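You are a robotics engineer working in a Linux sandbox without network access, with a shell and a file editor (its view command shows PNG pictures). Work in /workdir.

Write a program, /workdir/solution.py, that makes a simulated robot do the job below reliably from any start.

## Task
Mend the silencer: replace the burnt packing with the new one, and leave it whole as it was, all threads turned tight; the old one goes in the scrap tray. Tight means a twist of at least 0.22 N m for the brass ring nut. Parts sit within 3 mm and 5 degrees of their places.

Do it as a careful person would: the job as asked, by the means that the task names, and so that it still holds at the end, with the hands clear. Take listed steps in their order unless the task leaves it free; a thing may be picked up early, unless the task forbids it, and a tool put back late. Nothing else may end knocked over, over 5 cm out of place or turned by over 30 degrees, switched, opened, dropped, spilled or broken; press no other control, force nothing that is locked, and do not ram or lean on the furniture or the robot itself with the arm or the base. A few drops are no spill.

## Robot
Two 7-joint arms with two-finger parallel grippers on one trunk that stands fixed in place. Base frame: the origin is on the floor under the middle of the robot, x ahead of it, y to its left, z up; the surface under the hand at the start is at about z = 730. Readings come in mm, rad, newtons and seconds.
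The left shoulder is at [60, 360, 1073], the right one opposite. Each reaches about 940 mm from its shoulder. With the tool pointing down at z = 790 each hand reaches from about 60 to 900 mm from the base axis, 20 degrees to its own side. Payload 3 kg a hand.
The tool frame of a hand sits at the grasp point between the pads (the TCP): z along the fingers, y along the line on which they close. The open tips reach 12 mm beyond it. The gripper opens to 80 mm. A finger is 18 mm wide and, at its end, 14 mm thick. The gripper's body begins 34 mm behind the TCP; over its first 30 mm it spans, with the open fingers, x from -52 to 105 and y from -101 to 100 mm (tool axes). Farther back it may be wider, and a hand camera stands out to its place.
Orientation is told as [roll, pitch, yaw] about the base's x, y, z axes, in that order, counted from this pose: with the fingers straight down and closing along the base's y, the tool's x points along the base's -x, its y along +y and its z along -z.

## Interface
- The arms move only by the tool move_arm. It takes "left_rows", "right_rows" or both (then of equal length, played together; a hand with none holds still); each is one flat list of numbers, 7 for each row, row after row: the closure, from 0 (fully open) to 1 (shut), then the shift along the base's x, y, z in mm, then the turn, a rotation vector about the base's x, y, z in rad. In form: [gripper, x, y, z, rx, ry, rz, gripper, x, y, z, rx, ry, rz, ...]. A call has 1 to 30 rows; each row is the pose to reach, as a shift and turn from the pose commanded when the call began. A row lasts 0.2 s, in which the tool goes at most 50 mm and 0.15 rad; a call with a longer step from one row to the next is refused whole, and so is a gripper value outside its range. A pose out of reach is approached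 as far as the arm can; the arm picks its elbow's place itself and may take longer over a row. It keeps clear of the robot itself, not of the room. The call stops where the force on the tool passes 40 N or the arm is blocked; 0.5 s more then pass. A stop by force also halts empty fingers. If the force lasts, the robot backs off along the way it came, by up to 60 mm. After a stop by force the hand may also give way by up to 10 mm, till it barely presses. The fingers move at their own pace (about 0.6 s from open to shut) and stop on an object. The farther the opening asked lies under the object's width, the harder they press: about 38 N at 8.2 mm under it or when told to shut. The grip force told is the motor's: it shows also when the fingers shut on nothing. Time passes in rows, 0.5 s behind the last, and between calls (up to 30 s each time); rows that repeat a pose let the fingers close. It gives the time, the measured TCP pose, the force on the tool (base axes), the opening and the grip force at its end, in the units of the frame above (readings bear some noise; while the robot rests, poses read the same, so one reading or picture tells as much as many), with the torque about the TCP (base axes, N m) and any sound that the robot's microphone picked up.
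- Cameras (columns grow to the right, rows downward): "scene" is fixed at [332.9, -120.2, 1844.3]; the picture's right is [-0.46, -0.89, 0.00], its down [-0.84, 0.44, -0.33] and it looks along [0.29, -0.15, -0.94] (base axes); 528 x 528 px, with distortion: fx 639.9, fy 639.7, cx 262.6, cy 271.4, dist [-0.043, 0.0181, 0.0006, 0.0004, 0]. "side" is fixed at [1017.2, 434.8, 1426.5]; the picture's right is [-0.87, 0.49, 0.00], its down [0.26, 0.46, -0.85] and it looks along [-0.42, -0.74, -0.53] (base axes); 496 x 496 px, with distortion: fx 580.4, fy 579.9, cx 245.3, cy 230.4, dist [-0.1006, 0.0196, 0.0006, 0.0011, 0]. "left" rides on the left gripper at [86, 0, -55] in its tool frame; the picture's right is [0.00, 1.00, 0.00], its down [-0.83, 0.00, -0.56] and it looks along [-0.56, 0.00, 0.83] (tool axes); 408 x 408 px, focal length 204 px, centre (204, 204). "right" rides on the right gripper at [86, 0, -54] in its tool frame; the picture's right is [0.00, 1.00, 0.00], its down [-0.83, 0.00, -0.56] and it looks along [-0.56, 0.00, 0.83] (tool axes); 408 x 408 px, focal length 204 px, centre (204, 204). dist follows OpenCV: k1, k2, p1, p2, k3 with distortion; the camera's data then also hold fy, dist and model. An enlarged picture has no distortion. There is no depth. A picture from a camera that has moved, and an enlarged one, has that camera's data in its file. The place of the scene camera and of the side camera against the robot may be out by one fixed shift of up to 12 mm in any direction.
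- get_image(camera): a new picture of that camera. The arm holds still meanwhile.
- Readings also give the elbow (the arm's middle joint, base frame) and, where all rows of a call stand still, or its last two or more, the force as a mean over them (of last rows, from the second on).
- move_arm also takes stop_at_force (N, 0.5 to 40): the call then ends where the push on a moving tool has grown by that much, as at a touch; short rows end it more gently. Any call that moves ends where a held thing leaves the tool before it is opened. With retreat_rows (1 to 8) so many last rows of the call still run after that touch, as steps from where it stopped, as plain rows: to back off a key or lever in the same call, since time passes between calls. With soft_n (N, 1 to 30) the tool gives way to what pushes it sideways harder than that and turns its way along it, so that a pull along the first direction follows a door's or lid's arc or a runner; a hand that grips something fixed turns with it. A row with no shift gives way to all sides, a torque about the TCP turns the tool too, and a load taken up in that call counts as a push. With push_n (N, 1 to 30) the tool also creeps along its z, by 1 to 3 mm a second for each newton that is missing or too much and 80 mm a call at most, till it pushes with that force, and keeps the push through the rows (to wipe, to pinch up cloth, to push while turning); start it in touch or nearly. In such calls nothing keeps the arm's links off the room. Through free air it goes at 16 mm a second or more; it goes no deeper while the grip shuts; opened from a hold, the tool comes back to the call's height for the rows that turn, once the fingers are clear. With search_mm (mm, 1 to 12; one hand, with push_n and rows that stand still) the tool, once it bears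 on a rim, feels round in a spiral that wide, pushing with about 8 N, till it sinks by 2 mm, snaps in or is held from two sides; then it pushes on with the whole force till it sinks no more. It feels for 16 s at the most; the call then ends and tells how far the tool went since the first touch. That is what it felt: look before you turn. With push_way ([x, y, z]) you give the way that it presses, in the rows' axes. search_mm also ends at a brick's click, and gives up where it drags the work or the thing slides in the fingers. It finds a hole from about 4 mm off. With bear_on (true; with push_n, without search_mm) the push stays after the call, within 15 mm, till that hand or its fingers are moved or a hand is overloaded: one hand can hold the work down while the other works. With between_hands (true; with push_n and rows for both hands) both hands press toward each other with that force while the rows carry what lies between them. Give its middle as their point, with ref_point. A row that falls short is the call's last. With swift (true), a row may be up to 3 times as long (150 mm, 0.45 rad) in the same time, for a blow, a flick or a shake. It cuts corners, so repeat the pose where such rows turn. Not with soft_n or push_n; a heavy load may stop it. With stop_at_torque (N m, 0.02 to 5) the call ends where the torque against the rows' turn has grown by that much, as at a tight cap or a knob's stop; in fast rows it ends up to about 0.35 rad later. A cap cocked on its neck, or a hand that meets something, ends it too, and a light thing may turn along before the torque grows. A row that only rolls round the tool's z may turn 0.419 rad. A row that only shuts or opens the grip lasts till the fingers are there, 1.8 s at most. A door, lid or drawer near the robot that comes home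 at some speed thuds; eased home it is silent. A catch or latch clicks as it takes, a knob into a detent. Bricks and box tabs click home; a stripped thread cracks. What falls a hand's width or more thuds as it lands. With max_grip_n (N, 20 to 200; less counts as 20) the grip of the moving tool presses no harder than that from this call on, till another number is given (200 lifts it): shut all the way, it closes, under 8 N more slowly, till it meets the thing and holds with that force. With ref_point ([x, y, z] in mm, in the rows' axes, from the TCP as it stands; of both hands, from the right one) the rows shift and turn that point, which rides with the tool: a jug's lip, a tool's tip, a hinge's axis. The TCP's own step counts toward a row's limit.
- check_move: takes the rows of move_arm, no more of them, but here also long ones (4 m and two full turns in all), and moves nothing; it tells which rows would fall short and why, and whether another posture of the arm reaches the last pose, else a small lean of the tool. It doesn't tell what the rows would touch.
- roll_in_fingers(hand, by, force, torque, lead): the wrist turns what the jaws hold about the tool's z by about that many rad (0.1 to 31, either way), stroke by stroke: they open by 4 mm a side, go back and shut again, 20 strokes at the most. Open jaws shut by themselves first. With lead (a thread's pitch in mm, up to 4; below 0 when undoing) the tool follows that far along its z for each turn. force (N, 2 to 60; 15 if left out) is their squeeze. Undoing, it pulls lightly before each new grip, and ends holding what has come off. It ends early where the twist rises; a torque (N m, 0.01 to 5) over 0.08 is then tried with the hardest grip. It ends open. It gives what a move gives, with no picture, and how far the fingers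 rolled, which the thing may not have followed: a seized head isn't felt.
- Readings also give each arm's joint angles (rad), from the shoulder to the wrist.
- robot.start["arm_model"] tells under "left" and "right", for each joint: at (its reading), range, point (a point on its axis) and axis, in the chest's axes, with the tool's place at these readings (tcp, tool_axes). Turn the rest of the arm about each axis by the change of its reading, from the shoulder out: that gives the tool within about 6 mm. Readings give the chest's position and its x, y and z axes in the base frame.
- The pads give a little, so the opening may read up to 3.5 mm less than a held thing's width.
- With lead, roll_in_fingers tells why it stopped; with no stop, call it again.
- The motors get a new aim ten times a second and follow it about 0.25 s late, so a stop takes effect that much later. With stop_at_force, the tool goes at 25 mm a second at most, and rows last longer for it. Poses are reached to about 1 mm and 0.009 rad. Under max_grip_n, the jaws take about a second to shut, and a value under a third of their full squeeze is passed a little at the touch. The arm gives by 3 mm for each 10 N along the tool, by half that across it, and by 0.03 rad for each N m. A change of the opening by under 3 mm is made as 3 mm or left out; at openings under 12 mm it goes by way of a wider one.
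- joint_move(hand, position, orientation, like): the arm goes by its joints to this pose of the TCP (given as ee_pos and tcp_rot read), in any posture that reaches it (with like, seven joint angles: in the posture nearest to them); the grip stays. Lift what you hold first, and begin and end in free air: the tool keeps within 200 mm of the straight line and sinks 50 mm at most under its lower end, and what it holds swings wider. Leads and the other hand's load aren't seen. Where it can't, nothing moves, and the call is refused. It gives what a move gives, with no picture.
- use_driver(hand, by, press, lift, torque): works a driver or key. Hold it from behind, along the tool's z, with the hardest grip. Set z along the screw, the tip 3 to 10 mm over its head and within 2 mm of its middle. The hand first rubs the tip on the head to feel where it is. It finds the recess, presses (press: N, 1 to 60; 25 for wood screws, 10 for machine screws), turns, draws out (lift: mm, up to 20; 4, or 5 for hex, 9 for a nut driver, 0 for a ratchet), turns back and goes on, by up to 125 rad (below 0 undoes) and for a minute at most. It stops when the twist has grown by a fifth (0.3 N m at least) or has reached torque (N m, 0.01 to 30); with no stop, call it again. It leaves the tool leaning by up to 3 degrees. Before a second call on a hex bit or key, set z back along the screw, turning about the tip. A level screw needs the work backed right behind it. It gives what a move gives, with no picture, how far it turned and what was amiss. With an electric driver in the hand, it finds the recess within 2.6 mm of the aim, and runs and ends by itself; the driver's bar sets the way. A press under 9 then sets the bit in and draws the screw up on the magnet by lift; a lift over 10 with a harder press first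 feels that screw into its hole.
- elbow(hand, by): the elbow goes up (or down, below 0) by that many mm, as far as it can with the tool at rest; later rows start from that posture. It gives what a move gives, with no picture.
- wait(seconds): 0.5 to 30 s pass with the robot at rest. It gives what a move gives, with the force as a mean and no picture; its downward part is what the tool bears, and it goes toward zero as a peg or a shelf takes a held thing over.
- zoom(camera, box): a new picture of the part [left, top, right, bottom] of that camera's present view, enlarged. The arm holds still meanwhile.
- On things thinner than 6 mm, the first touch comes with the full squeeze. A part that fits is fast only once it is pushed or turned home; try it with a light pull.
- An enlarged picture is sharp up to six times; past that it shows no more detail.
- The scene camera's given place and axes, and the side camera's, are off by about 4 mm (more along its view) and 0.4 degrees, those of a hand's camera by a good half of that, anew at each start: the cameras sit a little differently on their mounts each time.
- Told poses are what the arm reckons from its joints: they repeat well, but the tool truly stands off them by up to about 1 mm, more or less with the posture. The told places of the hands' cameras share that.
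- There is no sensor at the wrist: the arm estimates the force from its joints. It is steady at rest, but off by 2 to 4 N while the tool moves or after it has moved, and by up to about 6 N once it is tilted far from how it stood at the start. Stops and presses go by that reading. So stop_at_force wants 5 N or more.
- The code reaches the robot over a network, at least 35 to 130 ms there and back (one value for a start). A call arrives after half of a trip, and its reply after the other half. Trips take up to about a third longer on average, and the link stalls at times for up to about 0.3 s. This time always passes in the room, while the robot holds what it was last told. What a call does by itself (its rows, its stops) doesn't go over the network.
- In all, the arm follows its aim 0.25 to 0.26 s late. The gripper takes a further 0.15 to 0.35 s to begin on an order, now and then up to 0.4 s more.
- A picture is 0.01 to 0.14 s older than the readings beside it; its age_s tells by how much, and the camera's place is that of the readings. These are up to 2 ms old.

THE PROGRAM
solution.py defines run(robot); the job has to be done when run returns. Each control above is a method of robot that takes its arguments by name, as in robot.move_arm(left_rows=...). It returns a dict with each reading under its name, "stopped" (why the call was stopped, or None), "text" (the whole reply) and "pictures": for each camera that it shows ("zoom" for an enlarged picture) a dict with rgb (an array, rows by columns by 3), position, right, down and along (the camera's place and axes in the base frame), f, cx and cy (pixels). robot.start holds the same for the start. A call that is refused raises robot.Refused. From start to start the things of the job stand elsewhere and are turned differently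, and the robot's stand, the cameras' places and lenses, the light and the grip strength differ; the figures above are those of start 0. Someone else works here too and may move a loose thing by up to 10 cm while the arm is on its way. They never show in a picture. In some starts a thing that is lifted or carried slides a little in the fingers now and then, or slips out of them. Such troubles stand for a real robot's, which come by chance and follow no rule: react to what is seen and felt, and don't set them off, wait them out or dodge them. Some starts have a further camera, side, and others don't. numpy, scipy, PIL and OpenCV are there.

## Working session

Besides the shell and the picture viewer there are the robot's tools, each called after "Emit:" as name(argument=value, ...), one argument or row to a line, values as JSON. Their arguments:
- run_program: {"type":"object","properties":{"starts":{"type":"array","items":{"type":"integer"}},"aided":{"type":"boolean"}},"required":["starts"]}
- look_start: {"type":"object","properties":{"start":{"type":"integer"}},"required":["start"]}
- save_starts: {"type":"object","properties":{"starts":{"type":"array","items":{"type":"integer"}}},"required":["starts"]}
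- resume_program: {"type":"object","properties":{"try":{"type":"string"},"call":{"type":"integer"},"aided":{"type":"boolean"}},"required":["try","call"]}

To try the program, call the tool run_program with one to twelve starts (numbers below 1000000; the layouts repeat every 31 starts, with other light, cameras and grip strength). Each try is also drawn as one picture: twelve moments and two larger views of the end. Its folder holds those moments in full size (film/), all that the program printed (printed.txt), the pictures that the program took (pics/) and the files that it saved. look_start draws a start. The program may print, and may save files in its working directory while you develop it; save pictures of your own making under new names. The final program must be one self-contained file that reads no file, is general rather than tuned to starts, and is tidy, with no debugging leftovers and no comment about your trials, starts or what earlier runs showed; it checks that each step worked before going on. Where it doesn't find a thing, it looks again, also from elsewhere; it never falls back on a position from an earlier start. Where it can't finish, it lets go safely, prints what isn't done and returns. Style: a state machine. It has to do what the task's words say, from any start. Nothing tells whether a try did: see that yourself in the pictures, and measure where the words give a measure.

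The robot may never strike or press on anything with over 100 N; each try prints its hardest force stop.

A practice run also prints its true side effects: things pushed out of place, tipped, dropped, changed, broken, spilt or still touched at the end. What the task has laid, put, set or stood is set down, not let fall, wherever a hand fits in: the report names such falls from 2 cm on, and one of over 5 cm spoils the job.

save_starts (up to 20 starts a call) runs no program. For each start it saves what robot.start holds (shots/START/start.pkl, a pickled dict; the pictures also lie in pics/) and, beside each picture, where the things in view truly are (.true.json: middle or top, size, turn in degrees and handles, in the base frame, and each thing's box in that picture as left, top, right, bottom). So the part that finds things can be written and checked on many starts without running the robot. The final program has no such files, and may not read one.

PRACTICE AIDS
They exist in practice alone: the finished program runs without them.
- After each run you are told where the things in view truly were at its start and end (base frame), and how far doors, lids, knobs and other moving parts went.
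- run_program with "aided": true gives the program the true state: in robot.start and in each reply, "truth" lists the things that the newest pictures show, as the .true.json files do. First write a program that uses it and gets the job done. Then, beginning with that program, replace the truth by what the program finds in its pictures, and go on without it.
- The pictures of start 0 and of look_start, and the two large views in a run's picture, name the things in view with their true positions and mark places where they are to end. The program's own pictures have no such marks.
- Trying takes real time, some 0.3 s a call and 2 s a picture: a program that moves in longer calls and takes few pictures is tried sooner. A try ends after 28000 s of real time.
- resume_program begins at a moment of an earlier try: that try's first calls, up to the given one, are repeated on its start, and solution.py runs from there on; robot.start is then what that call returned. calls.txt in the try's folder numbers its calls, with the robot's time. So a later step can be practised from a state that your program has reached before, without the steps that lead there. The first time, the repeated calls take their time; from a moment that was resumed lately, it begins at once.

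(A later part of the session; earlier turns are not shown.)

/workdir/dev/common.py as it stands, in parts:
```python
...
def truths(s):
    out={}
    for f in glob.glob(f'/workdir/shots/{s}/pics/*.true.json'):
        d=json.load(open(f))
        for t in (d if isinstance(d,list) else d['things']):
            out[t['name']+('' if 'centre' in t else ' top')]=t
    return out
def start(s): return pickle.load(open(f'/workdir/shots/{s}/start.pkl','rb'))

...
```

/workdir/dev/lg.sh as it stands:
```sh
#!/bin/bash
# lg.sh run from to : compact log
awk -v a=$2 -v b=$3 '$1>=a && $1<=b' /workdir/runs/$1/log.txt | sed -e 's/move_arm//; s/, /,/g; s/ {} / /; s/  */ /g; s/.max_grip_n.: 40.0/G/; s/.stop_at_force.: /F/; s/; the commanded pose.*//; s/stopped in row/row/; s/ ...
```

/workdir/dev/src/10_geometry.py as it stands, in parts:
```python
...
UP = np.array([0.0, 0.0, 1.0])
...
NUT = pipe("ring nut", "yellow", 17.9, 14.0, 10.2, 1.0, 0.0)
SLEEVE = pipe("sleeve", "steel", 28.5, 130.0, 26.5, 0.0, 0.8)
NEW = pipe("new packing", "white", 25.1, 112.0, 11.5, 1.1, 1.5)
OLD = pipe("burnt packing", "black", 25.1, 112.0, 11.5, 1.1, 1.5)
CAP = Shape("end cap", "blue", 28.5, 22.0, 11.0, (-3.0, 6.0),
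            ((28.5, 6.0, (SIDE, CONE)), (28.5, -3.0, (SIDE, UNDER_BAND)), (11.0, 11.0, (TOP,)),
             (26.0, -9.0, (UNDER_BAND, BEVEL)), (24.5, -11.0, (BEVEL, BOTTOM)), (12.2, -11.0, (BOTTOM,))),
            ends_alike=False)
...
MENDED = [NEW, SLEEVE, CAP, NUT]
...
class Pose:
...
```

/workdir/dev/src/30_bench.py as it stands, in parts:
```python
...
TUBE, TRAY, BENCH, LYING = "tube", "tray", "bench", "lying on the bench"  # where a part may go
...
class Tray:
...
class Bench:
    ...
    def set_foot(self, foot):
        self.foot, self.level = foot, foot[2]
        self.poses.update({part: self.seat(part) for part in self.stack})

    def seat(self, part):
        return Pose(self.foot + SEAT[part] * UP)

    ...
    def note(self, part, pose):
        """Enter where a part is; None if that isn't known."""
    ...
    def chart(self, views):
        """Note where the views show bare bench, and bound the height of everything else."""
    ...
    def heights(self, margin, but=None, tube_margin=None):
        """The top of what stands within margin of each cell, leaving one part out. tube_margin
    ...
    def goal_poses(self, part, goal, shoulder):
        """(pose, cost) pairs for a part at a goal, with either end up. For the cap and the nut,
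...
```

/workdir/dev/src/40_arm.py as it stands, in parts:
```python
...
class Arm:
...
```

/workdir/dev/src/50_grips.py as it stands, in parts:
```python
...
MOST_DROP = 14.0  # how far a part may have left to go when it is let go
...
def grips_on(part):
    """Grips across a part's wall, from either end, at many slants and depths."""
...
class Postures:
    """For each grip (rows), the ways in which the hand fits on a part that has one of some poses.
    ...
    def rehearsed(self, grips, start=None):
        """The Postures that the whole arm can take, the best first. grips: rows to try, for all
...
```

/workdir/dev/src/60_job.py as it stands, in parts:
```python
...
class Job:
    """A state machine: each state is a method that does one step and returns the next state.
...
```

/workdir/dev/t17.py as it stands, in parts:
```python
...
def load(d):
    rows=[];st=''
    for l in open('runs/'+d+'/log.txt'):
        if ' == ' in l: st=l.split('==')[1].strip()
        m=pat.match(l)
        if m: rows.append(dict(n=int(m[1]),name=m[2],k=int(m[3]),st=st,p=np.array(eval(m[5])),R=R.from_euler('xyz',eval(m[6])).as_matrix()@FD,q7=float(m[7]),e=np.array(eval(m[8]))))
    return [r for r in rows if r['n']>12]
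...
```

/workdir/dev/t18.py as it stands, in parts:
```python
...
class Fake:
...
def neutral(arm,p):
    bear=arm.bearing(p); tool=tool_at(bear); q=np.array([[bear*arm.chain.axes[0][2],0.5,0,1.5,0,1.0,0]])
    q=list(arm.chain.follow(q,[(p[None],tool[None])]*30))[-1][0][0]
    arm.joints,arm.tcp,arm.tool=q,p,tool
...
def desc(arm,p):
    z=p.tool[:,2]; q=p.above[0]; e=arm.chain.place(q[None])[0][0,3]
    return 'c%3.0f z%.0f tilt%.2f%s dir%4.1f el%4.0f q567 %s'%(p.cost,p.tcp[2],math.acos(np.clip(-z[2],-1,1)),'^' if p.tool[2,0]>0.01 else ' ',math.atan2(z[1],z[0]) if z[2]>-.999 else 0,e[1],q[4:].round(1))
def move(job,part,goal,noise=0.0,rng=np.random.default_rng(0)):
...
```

Emit:
run_program(
  starts=[2,29,26],
  aided=true,
)

```text
start 2: the program ran to its end; ended at 651 s after 202 calls; force stops 0; side effects: none; picture: runs/026_start2/film.png
truly, at the start (base frame, mm): new packing middle [755.0, 174.0, 786.0], turned -2.0 degrees; silencer sleeve middle [788.0, 286.0, 832.0], turned -45.0 degrees; blue end cap middle [788.0, 286.0, 900.0], turned -45.0 degrees; brass ring nut middle [788.0, 286.0, 918.0], turned -45.0 degrees; scrap tray top [608.0, 244.0, 734.0], turned -44.0 degrees; wide red lens middle [562.0, 421.0, 757.0], turned -45.0 degrees
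truly, at the end (base frame, mm): silencer sleeve middle [789.0, 286.0, 832.0], turned -45.0 degrees; blue end cap middle [789.0, 286.0, 900.0], turned -45.0 degrees; brass ring nut middle [788.0, 286.0, 918.0], turned 78.0 degrees; burnt packing middle [608.0, 245.0, 790.0], turned -36.0 degrees; scrap tray top [608.0, 244.0, 734.0], turned -44.0 degrees; door middle [471.0, -541.0, 999.0], turned to 0.1 degrees (shut 0.0, open 100.0)
truly, parts that move: door turns from 0 (shut) to 100 (open) degrees: 0.1 at the start, 0.1 to 0.1 on the way, 0.1 at the end
The silencer is mended, its nut is tight, and the burnt packing is in the tray.
t 651.0 calls 202 cpu 36 setbacks 0

start 29: the program ran to its end; ended at 844 s after 364 calls; force stops 0; side effects: none; picture: runs/026_start29/film.png
truly, at the start (base frame, mm): new packing middle [709.0, 377.0, 786.0], turned 112.0 degrees; silencer sleeve middle [788.0, 286.0, 832.0], turned -45.0 degrees; blue end cap middle [788.0, 286.0, 900.0], turned -45.0 degrees; brass ring nut middle [788.0, 286.0, 918.0], turned -45.0 degrees; scrap tray top [613.0, 266.0, 734.0], turned -61.0 degrees; large white bulb middle [387.0, 433.0, 757.0], turned -45.0 degrees; small orange bulb middle [421.0, 399.0, 754.0], turned -45.0 degrees; small orange bulb middle [455.0, 365.0, 754.0], turned -45.0 degrees; wide red lens middle [562.0, 421.0, 757.0], turned -45.0 degrees; bulb rack middle [421.0, 399.0, 737.0], turned -45.0 degrees; red reflector button middle [472.0, 462.0, 737.0], turned -45.0 degrees; round orange lens middle [322.0, 534.0, 754.0], turned -45.0 degrees; chrome reflector bowl middle [428.0, 520.0, 741.0], turned -45.0 degrees; round orange lens middle [393.0, 604.0, 754.0], turned -45.0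 degrees
truly, at the end (base frame, mm): new packing middle [788.0, 286.0, 831.0], turned 105.0 degrees; silencer sleeve middle [788.0, 286.0, 832.0], turned -52.0 degrees; blue end cap middle [789.0, 286.0, 904.0], turned -65.0 degrees; brass ring nut middle [757.0, 136.0, 737.0], turned 163.0 degrees; burnt packing middle [615.0, 268.0, 790.0], turned -18.0 degrees; scrap tray top [613.0, 266.0, 734.0], turned -61.0 degrees; door middle [470.0, -541.0, 999.0], turned to 0.1 degrees (shut 0.0, open 100.0)
truly, parts that move: door turns from 0 (shut) to 100 (open) degrees: 0.1 at the start, 0.1 to 0.1 on the way, 0.1 at the end
lift: the sleeve slipped out of the fingers
176 carry ['heard: thud']
176 SLID blue end cap [-0.0, 2.0, 18.0] [-5.0, 17.0, 184.0] at [742. 235. 741.] tilt 180 carry
carry: the arm was stopped: stopped in row 9 (left hand): the held thing left the tool; the commanded pose is now the measured one
186 make_room end cap
192 MOVED blue end cap [742. 235. 741.] [724. 201. 741.] tilt 180 make_room tcp [742.0, 232.0, 767.0]
268 SLID blue end cap [0.0, 2.0, 8.0] [1.0, 1.0, 13.0] at [789. 286. 904.] tilt 179 set_down
set_down: the end cap doesn't go down to its place
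277 SLID blue end cap [1.0, 2.0, 12.0] [3.0, 1.0, 18.0] at [683. 436. 791.] tilt 179 carry
align: the end cap slipped out of the fingers
288 make_room end cap
294 MOVED blue end cap [679. 471. 741.] [694. 447. 741.] tilt 180 make_room tcp [679.0, 470.0, 764.0]
316 SLID blue end cap [-1.0, 1.0, 6.0] [-0.0, 2.0, 9.0] at [788. 286. 954.] tilt 180 carry
Not done: the silencer isn't put together with the new packing.
Not done: the ring nut hasn't been turned tight.
t 844.3 calls 364 cpu 81 setbacks 4

start 26: the program ran to its end; ended at 654 s after 206 calls; force stops 0; side effects: none; picture: runs/026_start26/film.png
truly, at the start (base frame, mm): new packing middle [642.0, 472.0, 786.0], turned -172.0 degrees; silencer sleeve middle [753.0, 322.0, 832.0], turned -45.0 degrees; blue end cap middle [753.0, 322.0, 900.0], turned -45.0 degrees; brass ring nut middle [753.0, 322.0, 918.0], turned -45.0 degrees; scrap tray top [627.0, 257.0, 734.0], turned -42.0 degrees; large white bulb middle [351.0, 469.0, 757.0], turned -45.0 degrees; small orange bulb middle [385.0, 435.0, 754.0], turned -45.0 degrees; round orange lens middle [286.0, 569.0, 754.0], turned -45.0 degrees; small orange bulb middle [419.0, 401.0, 754.0], turned -45.0 degrees; round orange lens middle [357.0, 640.0, 754.0], turned -45.0 degrees; wide red lens middle [527.0, 456.0, 757.0], turned -45.0 degrees; chrome reflector bowl middle [392.0, 555.0, 741.0], turned -45.0 degrees; red reflector button middle [436.0, 497.0, 737.0], turned -45.0 degrees; bulb rack middle [385.0, 435.0, 737.0], turned -45.0 degrees; black lamp housing middle [509.0, 601.0, 744.0], turned -45.0 degrees; yellow spark plug box middle [292.0, 691.0, 741.0], turned -45.0 degrees
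truly, at the end (base frame, mm): new packing middle [753.0, 323.0, 831.0], turned 158.0 degrees; silencer sleeve middle [753.0, 322.0, 832.0], turned -45.0 degrees; blue end cap middle [753.0, 322.0, 900.0], turned -16.0 degrees; brass ring nut middle [753.0, 322.0, 918.0], turned 79.0 degrees; burnt packing middle [630.0, 255.0, 790.0], turned -52.0 degrees; scrap tray top [627.0, 257.0, 734.0], turned -42.0 degrees; door middle [435.0, -506.0, 999.0], turned to 0.1 degrees (shut 0.0, open 100.0)
truly, parts that move: door turns from 0 (shut) to 100 (open) degrees: 0.1 at the start, 0.1 to 0.1 on the way, 0.1 at the end
67 straighten ['left hand out of reach, approached as far as the arm can: row 1']
The silencer is mended, its nut is tight, and the burnt packing is in the tray.
t 654.2 calls 206 cpu 35 setbacks 0
```

```bash
cd /workdir/dev; ./lg.sh 026_start29 160 364 150 | grep -v "^[0-9]* [0-9]*s fit\|== straighten\|== decide" | cut -c1-140 | awk '/==|!!|check_move|TOUCH/ || 1' | head -230
```

```text
160 445s 30 {F7.0} [789.1,284.8,924.2] [0.0,-0.492,-0.106] F [0.0,0.5,-2.4] w 56.3 q7 -0.061 el [297.0,328.0,1295.0] 
161 448s 14 {F7.0} [788.8,284.7,895.0] [0.0,-0.496,-0.108] F [0.5,1.0,-1.0] w 56.3 q7 -0.065 el [309.0,327.0,1282.0] 
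161 448s == release sleeve tube
162 449s 1 {G} [788.6,284.7,894.0] [0.0,-0.496,-0.117] F [1.3,2.7,-0.3] w 79.2 q7 -0.077 el [309.0,329.0,1281.0] 
163 452s 8 [788.2,284.5,944.2] [0.0,-0.496,-0.117] F [0.0,1.1,-2.7] w 79.2 q7 -0.068 el [289.0,330.0,1304.0] 
164 452s == reach end cap tube
166 453s 1 {G} [788.2,284.5,944.2] [0.0,-0.496,-0.117] F [0.0,1.2,-2.9] w 79.2 q7 -0.068 el [289.0,330.0,1304.0] 
167 456s 8 [684.4,158.1,892.6] [-0.002,0.002,-0.318] F [-0.4,0.2,-0.1] w 79.2 q7 -0.003 el [281.0,290.0,1303.0] 
168 460s 21 {F7.0} [684.6,158.1,797.3] [-0.002,0.002,-0.318] F [0.3,0.8,-0.5] w 79.2 q7 -0.016 el [315.0,275.0,1258.0] 
169 460s == grasp end cap tube
170 462s 3 [684.5,158.2,797.3] [-0.002,0.002,-0.318] F [0.3,1.0,-0.4] w 79.2 q7 -0.016 el [315.0,275.0,1258.0] 
171 467s 23 {F7.0} [684.4,158.5,746.8] [-0.002,0.002,-0.318] F [-1.5,-1.4,0.0] w 79.2 q7 -0.016 el [333.0,270.0,1228.0] 
172 469s 1 {G} [684.5,158.6,746.8] [-0.004,0.002,-0.318] F [-2.2,-1.2,0.0] w 56.4 q7 -0.016 el [333.0,270.0,1228.0] 
172 469s == lift end cap tube
173 472s 13 {F25.0} [684.3,158.4,801.6] [-0.002,0.002,-0.318] F [0.6,-0.4,-2.0] w 55.4 q7 -0.014 el [314.0,276.0,1261.0] 
174 472s == carry end cap tube
176 475s 17 [734.6,219.6,924.8] [-0.003,0.005,-0.221] F [0.3,2.2,0.5] w 1.1 q7 -0.035 el [297.0,306.0,1291.0] row 9: the held thing left the
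176 475s !! carry ['heard: thud']
176 475s !! SLID blue end cap [-0.0,2.0,18.0] [-5.0,17.0,184.0] at [742. 235. 741.] tilt 180 carry
176 475s !! setback the arm was stopped: row 9: the held thing left the tool
176 475s == recover end cap tube
177 478s wait 0 {'seconds': 1.5} [734.6,219.6,924.8] [-0.003,0.005,-0.22] F [0.1,2.3,0.4] w 0.0 q7 -0.035 el [297.0,306.0,1291.0] 
178 480s 8 [734.6,219.5,974.7] [-0.003,0.005,-0.22] F [1.0,-0.6,-2.3] w 0.0 q7 -0.031 el [284.0,309.0,1305.0] 
179 481s 1 {G} [734.6,219.5,974.7] [-0.003,0.005,-0.22] F [1.1,-0.6,-2.4] w 79.2 q7 -0.031 el [284.0,309.0,1306.0] 
179 481s == search end cap tube
180 483s 7 [634.3,215.5,1080.3] [0.001,0.003,0.049] F [-1.7,1.0,-1.3] w 79.2 q7 0.29 el [178.0,328.0,1376.0] 
182 488s 7 [689.8,225.9,906.7] [0.0,0.0,0.071] F [0.6,0.9,-2.8] w 79.2 q7 0.255 el [273.0,307.0,1315.0] 
183 492s 19 {F7.0} [690.3,226.2,822.4] [0.0,0.0,0.071] F [0.2,0.1,-1.1] w 79.2 q7 0.248 el [306.0,299.0,1279.0] 
186 492s == reach end cap tube
186 492s !! make_room end cap
186 492s == make_room end cap tube
188 498s 1 {G} [690.3,226.2,822.4] [0.0,0.0,0.071] F [0.2,0.0,-1.0] w 0.0 q7 0.248 el [306.0,299.0,1279.0] 
189 502s 18 [741.7,231.7,919.6] [0.0,0.752,-1.571] F [0.1,-1.1,-1.2] w 0.0 q7 -0.96 el [321.0,253.0,1237.0] 
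190 508s 29 {F7.0} [742.1,231.9,786.9] [0.002,0.751,-1.571] F [-0.2,0.4,-1.4] w 0.0 q7 -0.86 el [350.0,244.0,1168.0] 
191 513s 25 {F6.0} [742.0,231.9,766.6] [0.0,0.751,-1.571] F [-1.1,-0.6,1.1] w 0.0 q7 -0.85 el [354.0,243.0,1154.0] row 20: TOUCH
192 520s 30 {'push_n': 7.0,'push_way': [0,0,-1]} [723.5,197.5,766.5] [0.002,0.754,-1.569] F [-1.4,6.2,6.7] w 0.0 q7 -0.805 el [347.0,229.0,1
192 520s !! MOVED blue end cap [742. 235. 741.] [724. 201. 741.] tilt 180 make_room tcp [742.0,232.0,767.0]
193 522s 8 [722.0,197.7,811.7] [0.002,0.75,-1.571] F [1.6,-0.1,-1.5] w 0.0 q7 -0.829 el [337.0,232.0,1189.0] 
194 523s 1 {G} [722.0,197.7,811.7] [0.002,0.75,-1.571] F [1.7,0.0,-1.6] w 79.7 q7 -0.829 el [337.0,232.0,1189.0] 
194 523s == search end cap tube
195 528s 19 [620.5,200.0,1075.2] [-0.005,-0.005,-0.003] F [-0.2,-0.2,-0.6] w 79.7 q7 0.269 el [169.0,328.0,1379.0] 
197 532s 8 [688.7,200.3,887.5] [-0.005,-0.005,-0.003] F [0.3,1.2,-0.3] w 79.7 q7 0.223 el [281.0,299.0,1306.0] 
198 536s 17 {F7.0} [688.5,200.1,817.9] [-0.005,-0.005,-0.003] F [0.5,0.5,-2.7] w 79.7 q7 0.22 el [308.0,292.0,1275.0] 
201 536s == reach end cap tube
203 539s 1 {G} [688.5,200.1,817.9] [-0.005,-0.005,-0.003] F [0.6,0.6,-2.5] w 79.7 q7 0.22 el [308.0,292.0,1275.0] 
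204 543s 17 [720.6,199.7,890.9] [-0.004,0.349,-1.594] F [0.1,0.4,-0.8] w 79.7 q7 -1.03 el [311.0,290.0,1270.0] 
205 548s 22 {F7.0} [720.4,199.2,792.8] [-0.004,0.349,-1.592] F [-1.1,-0.8,0.3] w 79.7 q7 -0.97 el [339.0,282.0,1223.0] 
206 548s == grasp end cap tube
207 550s 3 [720.0,199.6,787.8] [-0.004,0.349,-1.592] F [1.1,0.0,-0.8] w 79.7 q7 -0.967 el [341.0,282.0,1221.0] 
208 551s 3 [722.5,200.0,793.4] [0.005,0.347,-1.599] F [0.3,-1.1,-1.3] w 79.7 q7 -0.972 el [339.0,283.0,1224.0] 
209 556s 19 {F7.0} [722.4,200.1,751.4] [0.005,0.347,-1.599] F [-0.2,-0.1,1.4] w 79.7 q7 -0.951 el [351.0,279.0,1198.0] 
210 558s 1 {G} [722.5,200.1,751.3] [0.005,0.347,-1.599] F [-0.1,0.2,1.5] w 56.1 q7 -0.951 el [351.0,279.0,1198.0] 
210 558s == lift end cap tube
211 561s 14 {F25.0} [722.2,199.7,806.3] [0.005,0.347,-1.599] F [1.1,0.3,-0.9] w 56.1 q7 -0.979 el [335.0,284.0,1231.0] 
212 561s == carry end cap tube
214 565s 14 [787.9,285.1,967.7] [0.007,0.346,-1.995] F [-1.0,0.5,-2.5] w 56.1 q7 -1.573 el [311.0,332.0,1280.0] 
214 565s == align end cap tube
216 566s 3 [789.0,285.2,967.6] [0.005,0.346,-2.004] F [1.5,-0.3,-1.6] w 56.1 q7 -1.581 el [311.0,332.0,1280.0] 
216 566s == set_down end cap tube
217 572s 24 {F7.0} [789.0,284.9,914.3] [0.007,0.346,-2.002] F [1.3,1.2,0.7] w 56.1 q7 -1.538 el [325.0,331.0,1262.0] 
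217 572s == release end cap tube
218 573s 1 {G} [788.9,284.9,913.1] [-0.002,0.342,-2.006] F [0.0,0.6,-0.5] w 79.2 q7 -1.543 el [326.0,330.0,1261.0] 
219 575s 8 [788.5,285.3,963.6] [-0.002,0.342,-2.006] F [0.4,1.2,1.8] w 79.2 q7 -1.581 el [313.0,332.0,1278.0] 
220 575s == reach end cap tube
222 578s 1 {G} [788.5,285.3,963.5] [-0.002,0.342,-2.006] F [0.4,1.3,1.8] w 79.2 q7 -1.581 el [313.0,332.0,1278.0] 
223 582s 17 [788.8,285.4,961.6] [0.004,-0.004,-0.162] F [-0.1,-0.5,-2.2] w 79.2 q7 -0.066 el [322.0,331.0,1266.0] 
224 582s == grasp end cap tube
225 583s 3 [788.6,284.4,962.7] [0.004,-0.004,-0.162] F [0.9,0.2,-1.6] w 79.2 q7 -0.065 el [322.0,330.0,1266.0] 
226 588s 23 {F7.0} [789.2,285.0,911.5] [0.004,-0.004,-0.162] F [2.0,0.2,-0.1] w 79.2 q7 -0.066 el [332.0,329.0,1250.0] 
227 590s 1 {G} [789.0,284.7,910.8] [0.004,-0.005,-0.162] F [1.9,-1.7,-2.9] w 55.9 q7 -0.065 el [333.0,329.0,1250.0] 
227 590s == lift end cap tube
228 593s 13 {F25.0} [788.9,284.4,964.5] [0.004,-0.004,-0.162] F [-0.3,-0.9,-3.5] w 55.9 q7 -0.065 el [321.0,331.0,1267.0] 
229 593s == carry end cap tube
231 595s 3 [789.7,284.4,964.7] [0.004,-0.004,-0.162] F [0.3,-0.3,-2.9] w 55.9 q7 -0.065 el [322.0,330.0,1266.0] 
231 595s == align end cap tube
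233 597s 3 [789.5,284.5,965.6] [0.004,-0.004,-0.162] F [0.3,0.6,-2.7] w 55.9 q7 -0.065 el [322.0,330.0,1266.0] 
233 597s == set_down end cap tube
234 602s 24 {F7.0} [789.5,284.4,911.1] [0.004,-0.004,-0.162] F [-0.9,-1.9,0.5] w 55.9 q7 -0.079 el [332.0,325.0,1250.0] 
234 602s == release end cap tube
235 603s 1 {G} [789.4,284.4,911.3] [0.003,-0.012,-0.162] F [-0.8,0.1,-0.2] w 78.8 q7 -0.079 el [331.0,325.0,1252.0] 
236 606s 8 [788.7,284.7,961.3] [0.005,-0.012,-0.162] F [0.7,0.2,-0.3] w 78.8 q7 -0.077 el [320.0,327.0,1267.0] 
237 606s == reach end cap tube
239 607s 1 {G} [788.6,284.6,961.1] [0.003,-0.012,-0.162] F [0.8,0.2,-0.3] w 78.8 q7 -0.077 el [320.0,327.0,1267.0] 
240 609s 3 [788.7,284.7,961.1] [0.004,-0.004,-0.162] F [-2.0,0.0,-0.6] w 78.8 q7 -0.077 el [322.0,327.0,1266.0] 
241 609s == grasp end cap tube
242 610s 3 [788.9,285.5,962.0] [0.004,-0.004,-0.162] F [-1.4,-1.0,-1.9] w 78.8 q7 -0.077 el [321.0,327.0,1266.0] 
243 616s 23 {F7.0} [789.1,285.6,911.7] [0.004,-0.004,-0.162] F [1.5,0.1,-2.3] w 78.8 q7 -0.079 el [332.0,326.0,1250.0] 
244 618s 1 {G} [789.0,285.2,911.8] [0.004,-0.004,-0.162] F [0.8,-2.4,-1.7] w 55.9 q7 -0.077 el [332.0,326.0,1250.0] 
244 618s == lift end cap tube
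245 621s 13 {F25.0} [788.5,285.3,965.5] [0.004,-0.004,-0.162] F [-1.3,0.3,-1.1] w 55.9 q7 -0.077 el [321.0,328.0,1267.0] 
246 621s == carry end cap tube
248 623s 3 [789.4,284.1,965.7] [0.004,-0.004,-0.162] F [0.3,0.3,0.3] w 55.9 q7 -0.075 el [321.0,327.0,1266.0] 
248 623s == align end cap tube
250 624s 3 [789.5,284.1,966.4] [0.004,-0.004,-0.162] F [0.6,-0.2,-0.3] w 55.9 q7 -0.075 el [321.0,327.0,1267.0] 
250 624s == set_down end cap tube
251 630s 25 {F7.0} [789.5,284.6,911.7] [0.004,-0.005,-0.162] F [-1.4,0.4,-0.6] w 55.9 q7 -0.075 el [332.0,326.0,1250.0] 
251 630s == release end cap tube
252 631s 1 {G} [789.3,284.4,910.5] [0.004,-0.005,-0.162] F [-0.7,1.0,-1.6] w 78.8 q7 -0.075 el [333.0,326.0,1250.0] 
253 633s 8 [789.0,284.4,961.6] [0.004,-0.005,-0.162] F [-0.1,-0.4,-0.4] w 78.8 q7 -0.073 el [322.0,328.0,1266.0] 
254 633s == reach end cap tube
256 635s 1 {G} [789.1,284.4,961.5] [0.004,-0.005,-0.162] F [-0.2,-0.4,-0.5] w 78.8 q7 -0.073 el [322.0,328.0,1266.0] 
257 637s 3 [789.3,284.7,960.4] [0.004,-0.005,-0.162] F [-1.0,0.7,0.3] w 78.8 q7 -0.073 el [322.0,328.0,1265.0] 
258 637s == grasp end cap tube
259 638s 3 [789.2,284.4,961.5] [0.004,-0.005,-0.162] F [-0.2,0.5,-0.6] w 78.8 q7 -0.073 el [322.0,328.0,1266.0] 
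260 643s 22 {F7.0} [788.7,284.5,912.5] [0.004,-0.005,-0.162] F [1.6,1.3,-1.0] w 78.8 q7 -0.075 el [332.0,326.0,1251.0] 
261 645s 1 {G} [788.9,284.4,911.2] [0.004,-0.004,-0.162] F [0.7,-0.2,-0.8] w 55.9 q7 -0.075 el [332.0,326.0,1250.0] 
261 645s == lift end cap tube
262 648s 13 {F25.0} [788.8,284.5,964.7] [0.004,-0.004,-0.164] F [1.5,1.1,-3.1] w 55.9 q7 -0.073 el [321.0,328.0,1267.0] 
263 648s == carry end cap tube
265 650s 3 [788.8,284.5,964.7] [0.004,-0.004,-0.164] F [1.5,1.1,-3.0] w 55.9 q7 -0.073 el [321.0,328.0,1267.0] 
265 650s == align end cap tube
267 652s 3 [789.1,284.3,965.5] [0.004,-0.004,-0.164] F [1.7,0.7,-2.4] w 55.9 q7 -0.073 el [321.0,328.0,1267.0] 
267 652s == set_down end cap tube
268 657s 24 {F7.0} [789.4,284.4,916.8] [0.004,-0.004,-0.164] F [-1.3,1.4,-0.4] w 55.4 q7 -0.073 el [331.0,327.0,1252.0] row 22: TOUCH
268 657s !! SLID blue end cap [0.0,2.0,8.0] [1.0,1.0,13.0] at [789. 286. 904.] tilt 179 set_down
269 658s 5 {F10.0} [789.5,284.4,916.6] [0.004,-0.004,-0.164] F [-1.5,1.9,-0.7] w 55.4 q7 -0.073 el [331.0,327.0,1251.0] row 5: TOUCH
270 664s 1 {'push_n': 8.0,'search_mm': 4.0,'push_way': [0,0,-1]} [788.6,284.2,916.6] [0.003,-0.016,-0.171] F [1.8,0.5,0.8] w 55.4 q7 -0.08 e
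271 666s 5 {F14.0} [789.0,284.5,916.4] [0.003,-0.017,-0.173] F [2.8,1.0,6.6] w 55.4 q7 -0.082 el [330.0,328.0,1254.0] 
272 670s 1 {'push_n': 8.0,'search_mm': 4.0,'push_way': [0,0,-1]} [788.3,284.3,916.4] [0.005,-0.023,-0.182] F [-0.2,0.0,-1.7] w 55.4 q7 -0.08
272 670s !! setback the end cap doesn't go down to its place
272 670s == recover end cap tube
273 673s wait 0 {'seconds': 1.5} [788.3,284.3,916.4] [0.005,-0.023,-0.182] F [-1.1,0.0,-2.0] w 55.4 q7 -0.089 el [329.0,328.0,1256.0] 
273 673s == lift end cap bench
274 676s 12 {F25.0} [788.6,284.2,965.3] [0.007,-0.022,-0.182] F [0.3,0.5,-0.2] w 55.4 q7 -0.087 el [318.0,329.0,1271.0] 
275 676s == carry end cap bench
277 680s 18 [684.3,433.7,809.1] [0.007,-0.015,-0.64] F [-1.1,0.9,-1.3] w 50.5 q7 -0.749 el [308.0,394.0,1283.0] 
277 680s !! SLID blue end cap [1.0,2.0,12.0] [3.0,1.0,18.0] at [683. 436. 791.] tilt 179 carry
277 680s == align end cap bench
277 680s !! setback the end cap slipped out of the fingers
277 680s == recover end cap bench
278 683s wait 0 {'seconds': 1.5} [684.3,433.6,808.9] [0.007,-0.015,-0.64] F [-1.0,0.9,-1.3] w 50.5 q7 -0.749 el [308.0,394.0,1283.0] 
279 684s 1 {G} [684.3,433.6,809.0] [0.007,-0.015,-0.64] F [-1.1,0.9,-0.5] w 60.6 q7 -0.749 el [308.0,394.0,1283.0] 
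280 686s 8 [684.0,432.9,858.9] [0.007,-0.015,-0.64] F [-0.4,-0.6,-0.6] w 60.6 q7 -0.749 el [286.0,391.0,1307.0] 
281 687s 1 {G} [684.0,432.9,858.9] [0.007,-0.015,-0.64] F [-0.3,-0.5,-0.7] w 79.7 q7 -0.749 el [286.0,391.0,1307.0] 
281 687s == search end cap bench
282 691s 15 [600.4,379.3,1080.5] [0.001,-0.004,0.588] F [0.9,-0.9,-1.1] w 79.7 q7 0.559 el [133.0,363.0,1391.0] 
284 696s 8 [640.3,434.9,892.2] [0.0,0.003,0.646] F [0.1,0.8,-0.7] w 79.7 q7 0.464 el [248.0,370.0,1340.0] 
285 700s 17 {F7.0} [640.3,435.2,822.3] [0.0,0.003,0.646] F [-1.6,-0.3,0.3] w 79.7 q7 0.443 el [284.0,372.0,1311.0] 
288 700s == reach end cap tube
288 700s !! make_room end cap
288 700s == make_room end cap tube
290 706s 1 {G} [640.3,435.2,822.3] [0.0,0.003,0.646] F [-1.6,-0.3,0.3] w 0.0 q7 0.443 el [284.0,372.0,1311.0] 
291 708s 7 [678.4,469.5,892.1] [0.0,0.0,0.265] F [-1.0,-0.1,-1.5] w 0.0 q7 0.056 el [273.0,388.0,1319.0] 
292 713s 24 {F7.0} [678.7,469.0,784.8] [0.0,0.0,0.265] F [0.2,-0.3,-1.0] w 0.0 q7 0.044 el [320.0,394.0,1268.0] 
293 718s 25 {F6.0} [678.7,469.7,764.0] [0.0,0.0,0.265] F [-1.0,-0.1,-1.3] w 0.0 q7 0.04 el [328.0,396.0,1256.0] row 21: TOUCH
294 725s 30 {'push_n': 7.0,'push_way': [0,0,-1]} [694.8,444.5,764.1] [0.0,-0.003,0.265] F [-0.3,3.9,7.2] w 0.0 q7 0.086 el [334.0,385.0,1249
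294 725s !! MOVED blue end cap [679. 471. 741.] [694. 447. 741.] tilt 180 make_room tcp [679.0,470.0,764.0]
295 727s 8 [693.1,443.3,809.5] [0.0,0.0,0.265] F [1.0,1.3,-1.2] w 0.0 q7 0.093 el [315.0,383.0,1276.0] 
296 728s 1 {G} [693.2,443.3,809.4] [0.0,0.0,0.265] F [1.1,1.3,-1.1] w 79.9 q7 0.093 el [315.0,383.0,1276.0] 
296 728s == search end cap tube
297 731s 11 [609.2,386.9,1075.4] [0.004,0.002,0.588] F [0.6,1.3,-0.8] w 79.9 q7 0.541 el [144.0,364.0,1389.0] 
299 736s 6 [643.3,410.6,941.4] [0.004,0.002,0.588] F [-1.0,-0.2,-3.0] w 79.9 q7 0.475 el [224.0,365.0,1355.0] 
300 742s 27 {F7.0} [643.9,410.5,817.4] [0.004,0.002,0.588] F [0.0,0.3,-2.2] w 79.9 q7 0.447 el [287.0,365.0,1308.0] 
303 742s == reach end cap tube
305 744s 1 {G} [643.9,410.4,817.4] [0.004,0.002,0.588] F [0.1,0.2,-2.0] w 79.9 q7 0.447 el [287.0,365.0,1308.0] 
306 747s 8 [692.8,443.3,887.1] [0.002,0.005,0.127] F [0.6,0.7,-2.4] w 79.9 q7 -0.021 el [282.0,384.0,1311.0] 
307 751s 21 {F7.0} [692.9,442.9,793.0] [0.0,0.005,0.127] F [-0.7,-1.0,0.0] w 79.9 q7 -0.026 el [321.0,388.0,1267.0] 
308 751s == grasp end cap tube
309 753s 3 [692.6,443.9,788.1] [0.0,0.005,0.127] F [-1.1,-0.6,-0.9] w 79.9 q7 -0.028 el [323.0,389.0,1264.0] 
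310 754s 3 [693.9,445.1,793.2] [-0.002,-0.004,0.127] F [-0.4,1.3,0.1] w 79.9 q7 -0.031 el [321.0,389.0,1267.0] 
311 759s 21 {F7.0} [693.5,445.1,747.0] [-0.002,-0.004,0.127] F [-0.7,-0.7,-1.4] w 79.9 q7 -0.033 el [339.0,392.0,1239.0] 
312 761s 1 {G} [693.5,445.0,747.0] [-0.002,-0.004,0.127] F [-0.6,-0.4,-1.3] w 55.9 q7 -0.033 el [339.0,392.0,1239.0] 
312 761s == lift end cap tube
313 764s 14 {F25.0} [693.5,445.1,801.5] [-0.002,-0.004,0.127] F [0.9,1.1,-2.4] w 55.9 q7 -0.031 el [318.0,389.0,1272.0] 
314 764s == carry end cap tube
316 769s 17 [787.6,284.5,962.7] [0.002,-0.005,-0.161] F [-0.7,0.3,-0.4] w 55.9 q7 -0.038 el [321.0,338.0,1268.0] 
316 769s !! SLID blue end cap [-1.0,1.0,6.0] [-0.0,2.0,9.0] at [788. 286. 954.] tilt 180 carry
316 769s == align end cap tube
317 769s == lift end cap tube
318 770s 3 {F25.0} [787.6,284.7,965.5] [0.002,-0.003,-0.161] F [0.9,0.1,-1.8] w 55.9 q7 -0.038 el [321.0,338.0,1268.0] 
319 770s == carry end cap tube
321 772s 3 [787.6,284.7,965.5] [0.002,-0.005,-0.161] F [1.1,0.1,-1.8] w 55.9 q7 -0.038 el [321.0,338.0,1268.0] 
321 772s == align end cap tube
323 774s 3 [787.6,284.7,965.5] [0.002,-0.005,-0.161] F [0.9,0.1,-1.9] w 55.9 q7 -0.038 el [321.0,338.0,1268.0] 
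323 774s == set_down end cap tube
324 779s 24 {F7.0} [787.8,284.8,912.4] [0.002,-0.007,-0.161] F [-1.0,0.0,1.3] w 55.9 q7 -0.037 el [332.0,338.0,1252.0] 
324 779s == release end cap tube
325 780s 1 {G} [787.8,284.7,910.2] [0.002,-0.007,-0.161] F [0.9,-0.2,-1.1] w 78.8 q7 -0.037 el [333.0,338.0,1251.0] 
326 782s 8 [787.2,284.8,960.7] [0.002,-0.007,-0.161] F [-0.9,0.2,-1.4] w 78.8 q7 -0.038 el [321.0,338.0,1268.0] 
327 782s == reach end cap tube
329 784s 1 {G} [787.1,284.8,960.6] [0.002,-0.007,-0.161] F [-0.8,0.2,-1.4] w 78.8 q7 -0.038 el [321.0,338.0,1268.0] 
330 786s 3 [788.2,284.8,960.3] [0.002,-0.007,-0.161] F [0.2,0.2,-1.7] w 78.8 q7 -0.038 el [322.0,338.0,1267.0] 
331 786s == grasp end cap tube
332 787s 3 [788.1,284.8,960.3] [0.002,-0.007,-0.161] F [0.1,0.1,-1.7] w 78.8 q7 -0.038 el [322.0,338.0,1267.0] 
333 792s 22 {F7.0} [788.1,284.7,911.5] [0.002,-0.007,-0.161] F [0.5,2.6,-0.6] w 78.8 q7 -0.037 el [333.0,338.0,1252.0] 
334 794s 1 {G} [788.1,284.8,911.5] [0.002,-0.007,-0.161] F [0.4,2.6,-0.7] w 55.9 q7 -0.037 el [333.0,338.0,1252.0] 
334 794s == lift end cap tube
335 797s 13 {F25.0} [788.2,284.9,965.1] [0.002,0.0,-0.161] F [1.1,1.2,0.7] w 55.9 q7 -0.038 el [322.0,338.0,1267.0] 
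336 797s == carry end cap tube
338 799s 3 [788.2,284.9,964.9] [0.003,-0.009,-0.161] F [0.6,0.5,0.9] w 55.9 q7 -0.038 el [321.0,338.0,1268.0] 
338 799s == align end cap tube
340 801s 3 [788.2,284.9,964.9] [0.003,-0.009,-0.161] F [0.6,0.6,0.9] w 55.9 q7 -0.038 el [321.0,338.0,1268.0] 
340 801s == set_down end cap tube
341 806s 24 {F7.0} [788.5,284.9,911.4] [0.003,-0.009,-0.161] F [-0.6,0.4,-0.5] w 55.9 q7 -0.037 el [332.0,338.0,1252.0] 
341 806s == release end cap tube
342 808s 1 {G} [788.3,284.9,910.6] [0.003,-0.009,-0.161] F [0.0,0.2,-0.4] w 78.8 q7 -0.037 el [333.0,338.0,1251.0] 
343 810s 8 [788.1,284.5,960.7] [0.003,-0.009,-0.161] F [-0.1,0.4,-2.0] w 78.8 q7 -0.038 el [322.0,338.0,1267.0] 
344 810s == reach end cap tube
346 812s 1 {G} [788.1,284.5,960.5] [0.003,-0.009,-0.161] F [-0.1,0.3,-1.9] w 78.8 q7 -0.038 el [322.0,338.0,1267.0] 
347 813s 3 [788.3,285.6,960.0] [0.001,0.0,-0.16] F [1.1,-1.8,0.2] w 78.8 q7 -0.04 el [323.0,338.0,1266.0] 
348 813s == grasp end cap tube
349 815s 3 [788.1,284.5,960.2] [0.001,0.0,-0.16] F [-1.4,-0.6,0.2] w 78.8 q7 -0.038 el [323.0,338.0,1266.0] 
350 820s 22 {F7.0} [788.1,284.5,911.2] [0.001,0.0,-0.16] F [-0.5,-0.1,-0.8] w 78.8 q7 -0.037 el [333.0,337.0,1250.0] 
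351 822s 1 {G} [788.2,284.6,911.2] [0.001,0.0,-0.16] F [-0.7,0.0,-0.7] w 55.9 q7 -0.037 el [333.0,337.0,1250.0] 
351 822s == lift end cap tube
352 825s 13 {F25.0} [788.1,284.7,964.4] [0.001,0.0,-0.16] F [-0.3,0.4,-4.6] w 55.9 q7 -0.038 el [322.0,338.0,1267.0] 
353 825s == carry end cap tube
355 827s 3 [788.1,284.7,964.4] [0.001,0.0,-0.16] F [-0.3,0.4,-4.7] w 55.9 q7 -0.038 el [322.0,338.0,1267.0] 
355 827s == align end cap tube
357 828s 3 [788.1,284.7,964.4] [0.001,0.0,-0.16] F [-0.3,0.5,-4.7] w 55.9 q7 -0.038 el [322.0,338.0,1267.0] 
357 828s == set_down end cap tube
358 834s 24 {F7.0} [788.2,284.6,911.2] [0.001,0.0,-0.16] F [0.3,1.3,-1.5] w 55.9 q7 -0.037 el [333.0,337.0,1250.0] 
358 834s == release end cap tube
359 835s 1 {G} [788.2,284.7,911.1] [0.001,0.0,-0.16] F [-0.1,1.8,-1.8] w 78.8 q7 -0.037 el [333.0,337.0,1250.0] 
360 837s 8 [787.9,284.4,961.1] [0.001,0.0,-0.16] F [0.9,1.2,0.0] w 78.8 q7 -0.038 el [323.0,338.0,1266.0] 
361 837s == give_up end cap tube
362 838s 1 {G} [787.9,284.4,961.0] [0.001,0.0,-0.16] F [0.9,1.1,0.1] w 78.8 q7 -0.038 el [323.0,338.0,1266.0] 
363 840s 8 [787.9,284.5,1010.7] [0.001,0.0,-0.16] F [-0.5,1.0,-2.7] w 78.8 q7 -0.04 el [314.0,338.0,1277.0] 
364 844s 17 [329.5,200.0,1180.5] [-0.002,-0.004,-0.005] F [0.9,0.4,-0.1] w 78.8 q7 0.386 el [-110.0,393.0,1350.0] 
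```

View /workdir/runs/026_start29/film.png

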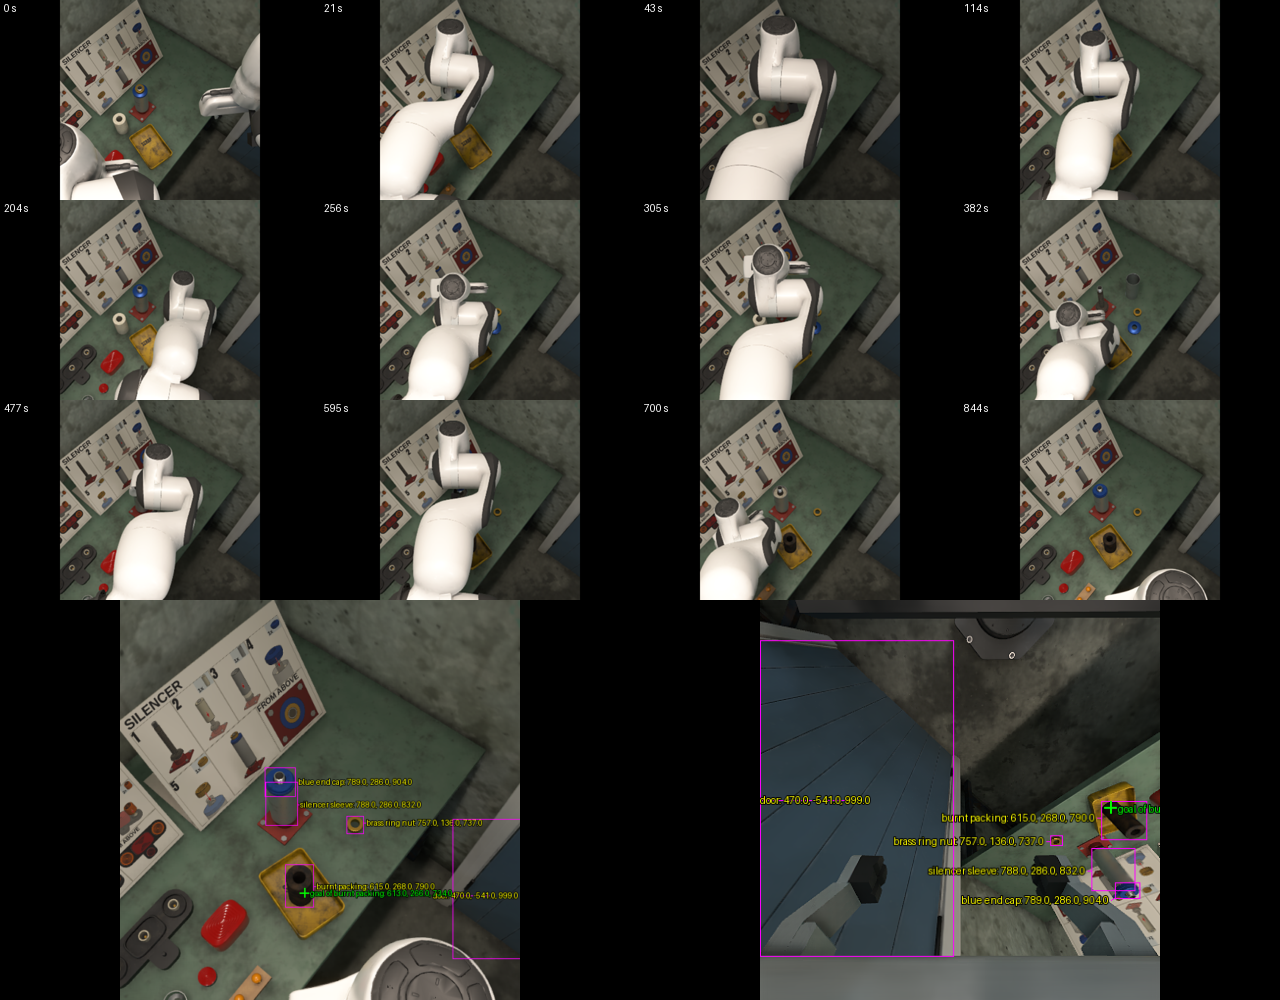

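```bash
cd /workdir/dev; cat > t19.py <<'EOF'
from t18 import *
def from_run(run,s):
    d=start(s%31 if s>39 else s); T=truths(s%31 if s>39 else s); P=pickle.load(open(f'/workdir/runs/{run}/shots.pkl','rb'))['bench']
    b=Bench(); b.set_foot(P['foot']); b.tray=Tray(*P['tray']); b.green=P['green']; b.known=P['known']
    b.note(NEW,Pose(np.array(T['new packing']['centre']))); b.chart([]); c=b.foot
    arm=Arm(Fake(d),'left' if c[1]>0 else 'right'); neutral(arm,c+270*UP)
    job=Job.__new__(Job); job.arm,job.bench=arm,b
    return job
def late(job,upto):
    b=job.bench
    for p in (NUT,CAP,SLEEVE,OLD,NEW): b.note(p,None)
    b.note(OLD,Pose(b.tray.centre+60*UP))
    for p in MENDED[:upto]: b.note(p,b.seat(p))
    for p in MENDED[upto:]: b.note(p,b.goal_poses(p,BENCH,job.arm.shoulder)[0][0])
if __name__=='__main__':
    job=from_run('026_start29',29); b=job.bench; arm=job.arm; late(job,3)
    b.note(CAP,Pose(b.seat(CAP).centre+3.5*UP,-UP)); part=CAP; G=grips_on(part)
    S=Postures(arm,b,part,G,[(b.poses[part],0)]); T=Postures(arm,b,part,G,b.goal_poses(part,TUBE,arm.shoulder),MOST_DROP)
    for g in range(len(G.costs)):
        if abs(G.tools[g][2,2])<0.01: print(g,G.tcps[g],G.tools[g][:,2].round(1),G.costs[g].round(),np.isfinite(S.costs[g]).sum(),np.isfinite(T.costs[g,:24]).sum(), [ (round(p.cost),desc(arm,p)) for p in S.rehearsed(g)][:2])
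    print(move(job,CAP,TUBE)[0])
    im=np.clip((b.heights(0)-730)*1.2,0,255).astype(np.uint8)[::-1,::-1]; cv2.imwrite('t.png',cv2.resize(im,None,fx=2,fy=2,interpolation=0))
EOF
python3 t19.py
```

```text
0 [ 0.  0. 11.] [-1.  0. -0.] 52.0 0 14 []
1 [ 0.  0. 10.] [-1.  0. -0.] 50.0 0 14 []
2 [0. 0. 9.] [-1.  0. -0.] 48.0 0 14 []
3 [0. 0. 8.] [-1.  0. -0.] 46.0 0 14 []
4 [0. 0. 7.] [-1.  0. -0.] 44.0 0 14 []
5 [0. 0. 6.] [-1.  0. -0.] 42.0 0 14 []
6 [0. 0. 5.] [-1.  0. -0.] 39.0 0 9 []
7 [0. 0. 4.] [-1.  0. -0.] 37.0 0 9 []
8 [0. 0. 3.] [-1.  0. -0.] 35.0 0 9 []
9 [0. 0. 2.] [-1.  0. -0.] 33.0 0 9 []
10 [0. 0. 1.] [-1.  0. -0.] 31.0 0 9 []
11 [-0. -0. -1.] [-1.  0. -0.] 27.0 0 9 []
12 [-0. -0. -3.] [-1.  0. -0.] 23.0 0 5 []
13 [-0. -0. -5.] [-1.  0. -0.] 19.0 5 5 []
14 [-0. -0. -7.] [-1.  0. -0.] 19.0 5 0 []
240 [ 0.  0. 11.] [ 1.  0. -0.] 52.0 0 14 []
241 [ 0.  0. 10.] [ 1.  0. -0.] 50.0 0 14 []
242 [0. 0. 9.] [ 1.  0. -0.] 48.0 0 14 []
243 [0. 0. 8.] [ 1.  0. -0.] 46.0 0 14 []
244 [0. 0. 7.] [ 1.  0. -0.] 44.0 0 14 []
245 [0. 0. 6.] [ 1.  0. -0.] 42.0 0 14 []
246 [0. 0. 5.] [ 1.  0. -0.] 39.0 0 9 []
247 [0. 0. 4.] [ 1.  0. -0.] 37.0 0 9 []
248 [0. 0. 3.] [ 1.  0. -0.] 35.0 0 9 []
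249 [0. 0. 2.] [ 1.  0. -0.] 33.0 0 9 []
250 [0. 0. 1.] [ 1.  0. -0.] 31.0 0 9 []
251 [-0. -0. -1.] [ 1.  0. -0.] 27.0 0 9 []
252 [-0. -0. -3.] [ 1.  0. -0.] 23.0 0 5 []
253 [-0. -0. -5.] [ 1.  0. -0.] 19.0 5 5 [(32, 'c 32 z909 tilt1.57^ dir 0.9 el 213 q567 [-1.6  1.1 -0.7]')]
254 [-0. -0. -7.] [ 1.  0. -0.] 19.0 5 0 [(32, 'c 32 z911 tilt1.57^ dir 0.9 el 214 q567 [-1.6  1.1 -0.7]')]
255 [-0. -0. -8.] [ 1.  0. -0.] 52.0 5 0 [(32, 'c 32 z912 tilt1.57^ dir 0.9 el 214 q567 [-1.6  1.1 -0.7]')]
256 [-0. -0. -7.] [ 1.  0. -0.] 50.0 5 0 [(32, 'c 32 z911 tilt1.57^ dir 0.9 el 214 q567 [-1.6  1.1 -0.7]')]
257 [-0. -0. -6.] [ 1.  0. -0.] 48.0 5 5 [(32, 'c 32 z910 tilt1.57^ dir 0.9 el 214 q567 [-1.6  1.1 -0.7]')]
258 [-0. -0. -5.] [ 1.  0. -0.] 45.0 5 5 [(32, 'c 32 z909 tilt1.57^ dir 0.9 el 213 q567 [-1.6  1.1 -0.7]')]
259 [-0. -0. -4.] [ 1.  0. -0.] 43.0 5 5 [(32, 'c 32 z908 tilt1.57^ dir 0.9 el 213 q567 [-1.6  1.1 -0.7]')]
260 [-0. -0. -3.] [ 1.  0. -0.] 41.0 0 5 []
261 [-0. -0. -2.] [ 1.  0. -0.] 39.0 0 9 []
262 [-0. -0. -1.] [ 1.  0. -0.] 37.0 0 9 []
263 [0. 0. 1.] [ 1.  0. -0.] 33.0 0 9 []
264 [0. 0. 3.] [ 1.  0. -0.] 29.0 0 9 []
265 [0. 0. 5.] [ 1.  0. -0.] 25.0 0 9 []
266 [0. 0. 7.] [ 1.  0. -0.] 21.0 0 14 []
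267 [ 0.  0. 11.] [ 1.  0. -0.] 20.0 0 14 []
454 [-0. -0. -8.] [-1.  0.  0.] 52.0 5 0 []
455 [-0. -0. -7.] [-1.  0.  0.] 50.0 5 0 []
456 [-0. -0. -6.] [-1.  0.  0.] 48.0 5 5 []
457 [-0. -0. -5.] [-1.  0.  0.] 45.0 5 5 []
458 [-0. -0. -4.] [-1.  0.  0.] 43.0 5 5 []
459 [-0. -0. -3.] [-1.  0.  0.] 41.0 0 5 []
460 [-0. -0. -2.] [-1.  0.  0.] 39.0 0 9 []
461 [-0. -0. -1.] [-1.  0.  0.] 37.0 0 9 []
462 [0. 0. 1.] [-1.  0.  0.] 33.0 0 9 []
463 [0. 0. 3.] [-1.  0.  0.] 29.0 0 9 []
464 [0. 0. 5.] [-1.  0.  0.] 25.0 0 9 []
465 [0. 0. 7.] [-1.  0.  0.] 21.0 0 14 []
466 [ 0.  0. 11.] [-1.  0.  0.] 20.0 0 14 []
c  1 z911 tilt0.00  dir 0.0 el 334 q567 [-0.   1.1 -0.1] -> c501 z911 tilt0.00  dir 0.0 el 334 q567 [-0.   1.1 -0.1] tube up-1 aside 1
```

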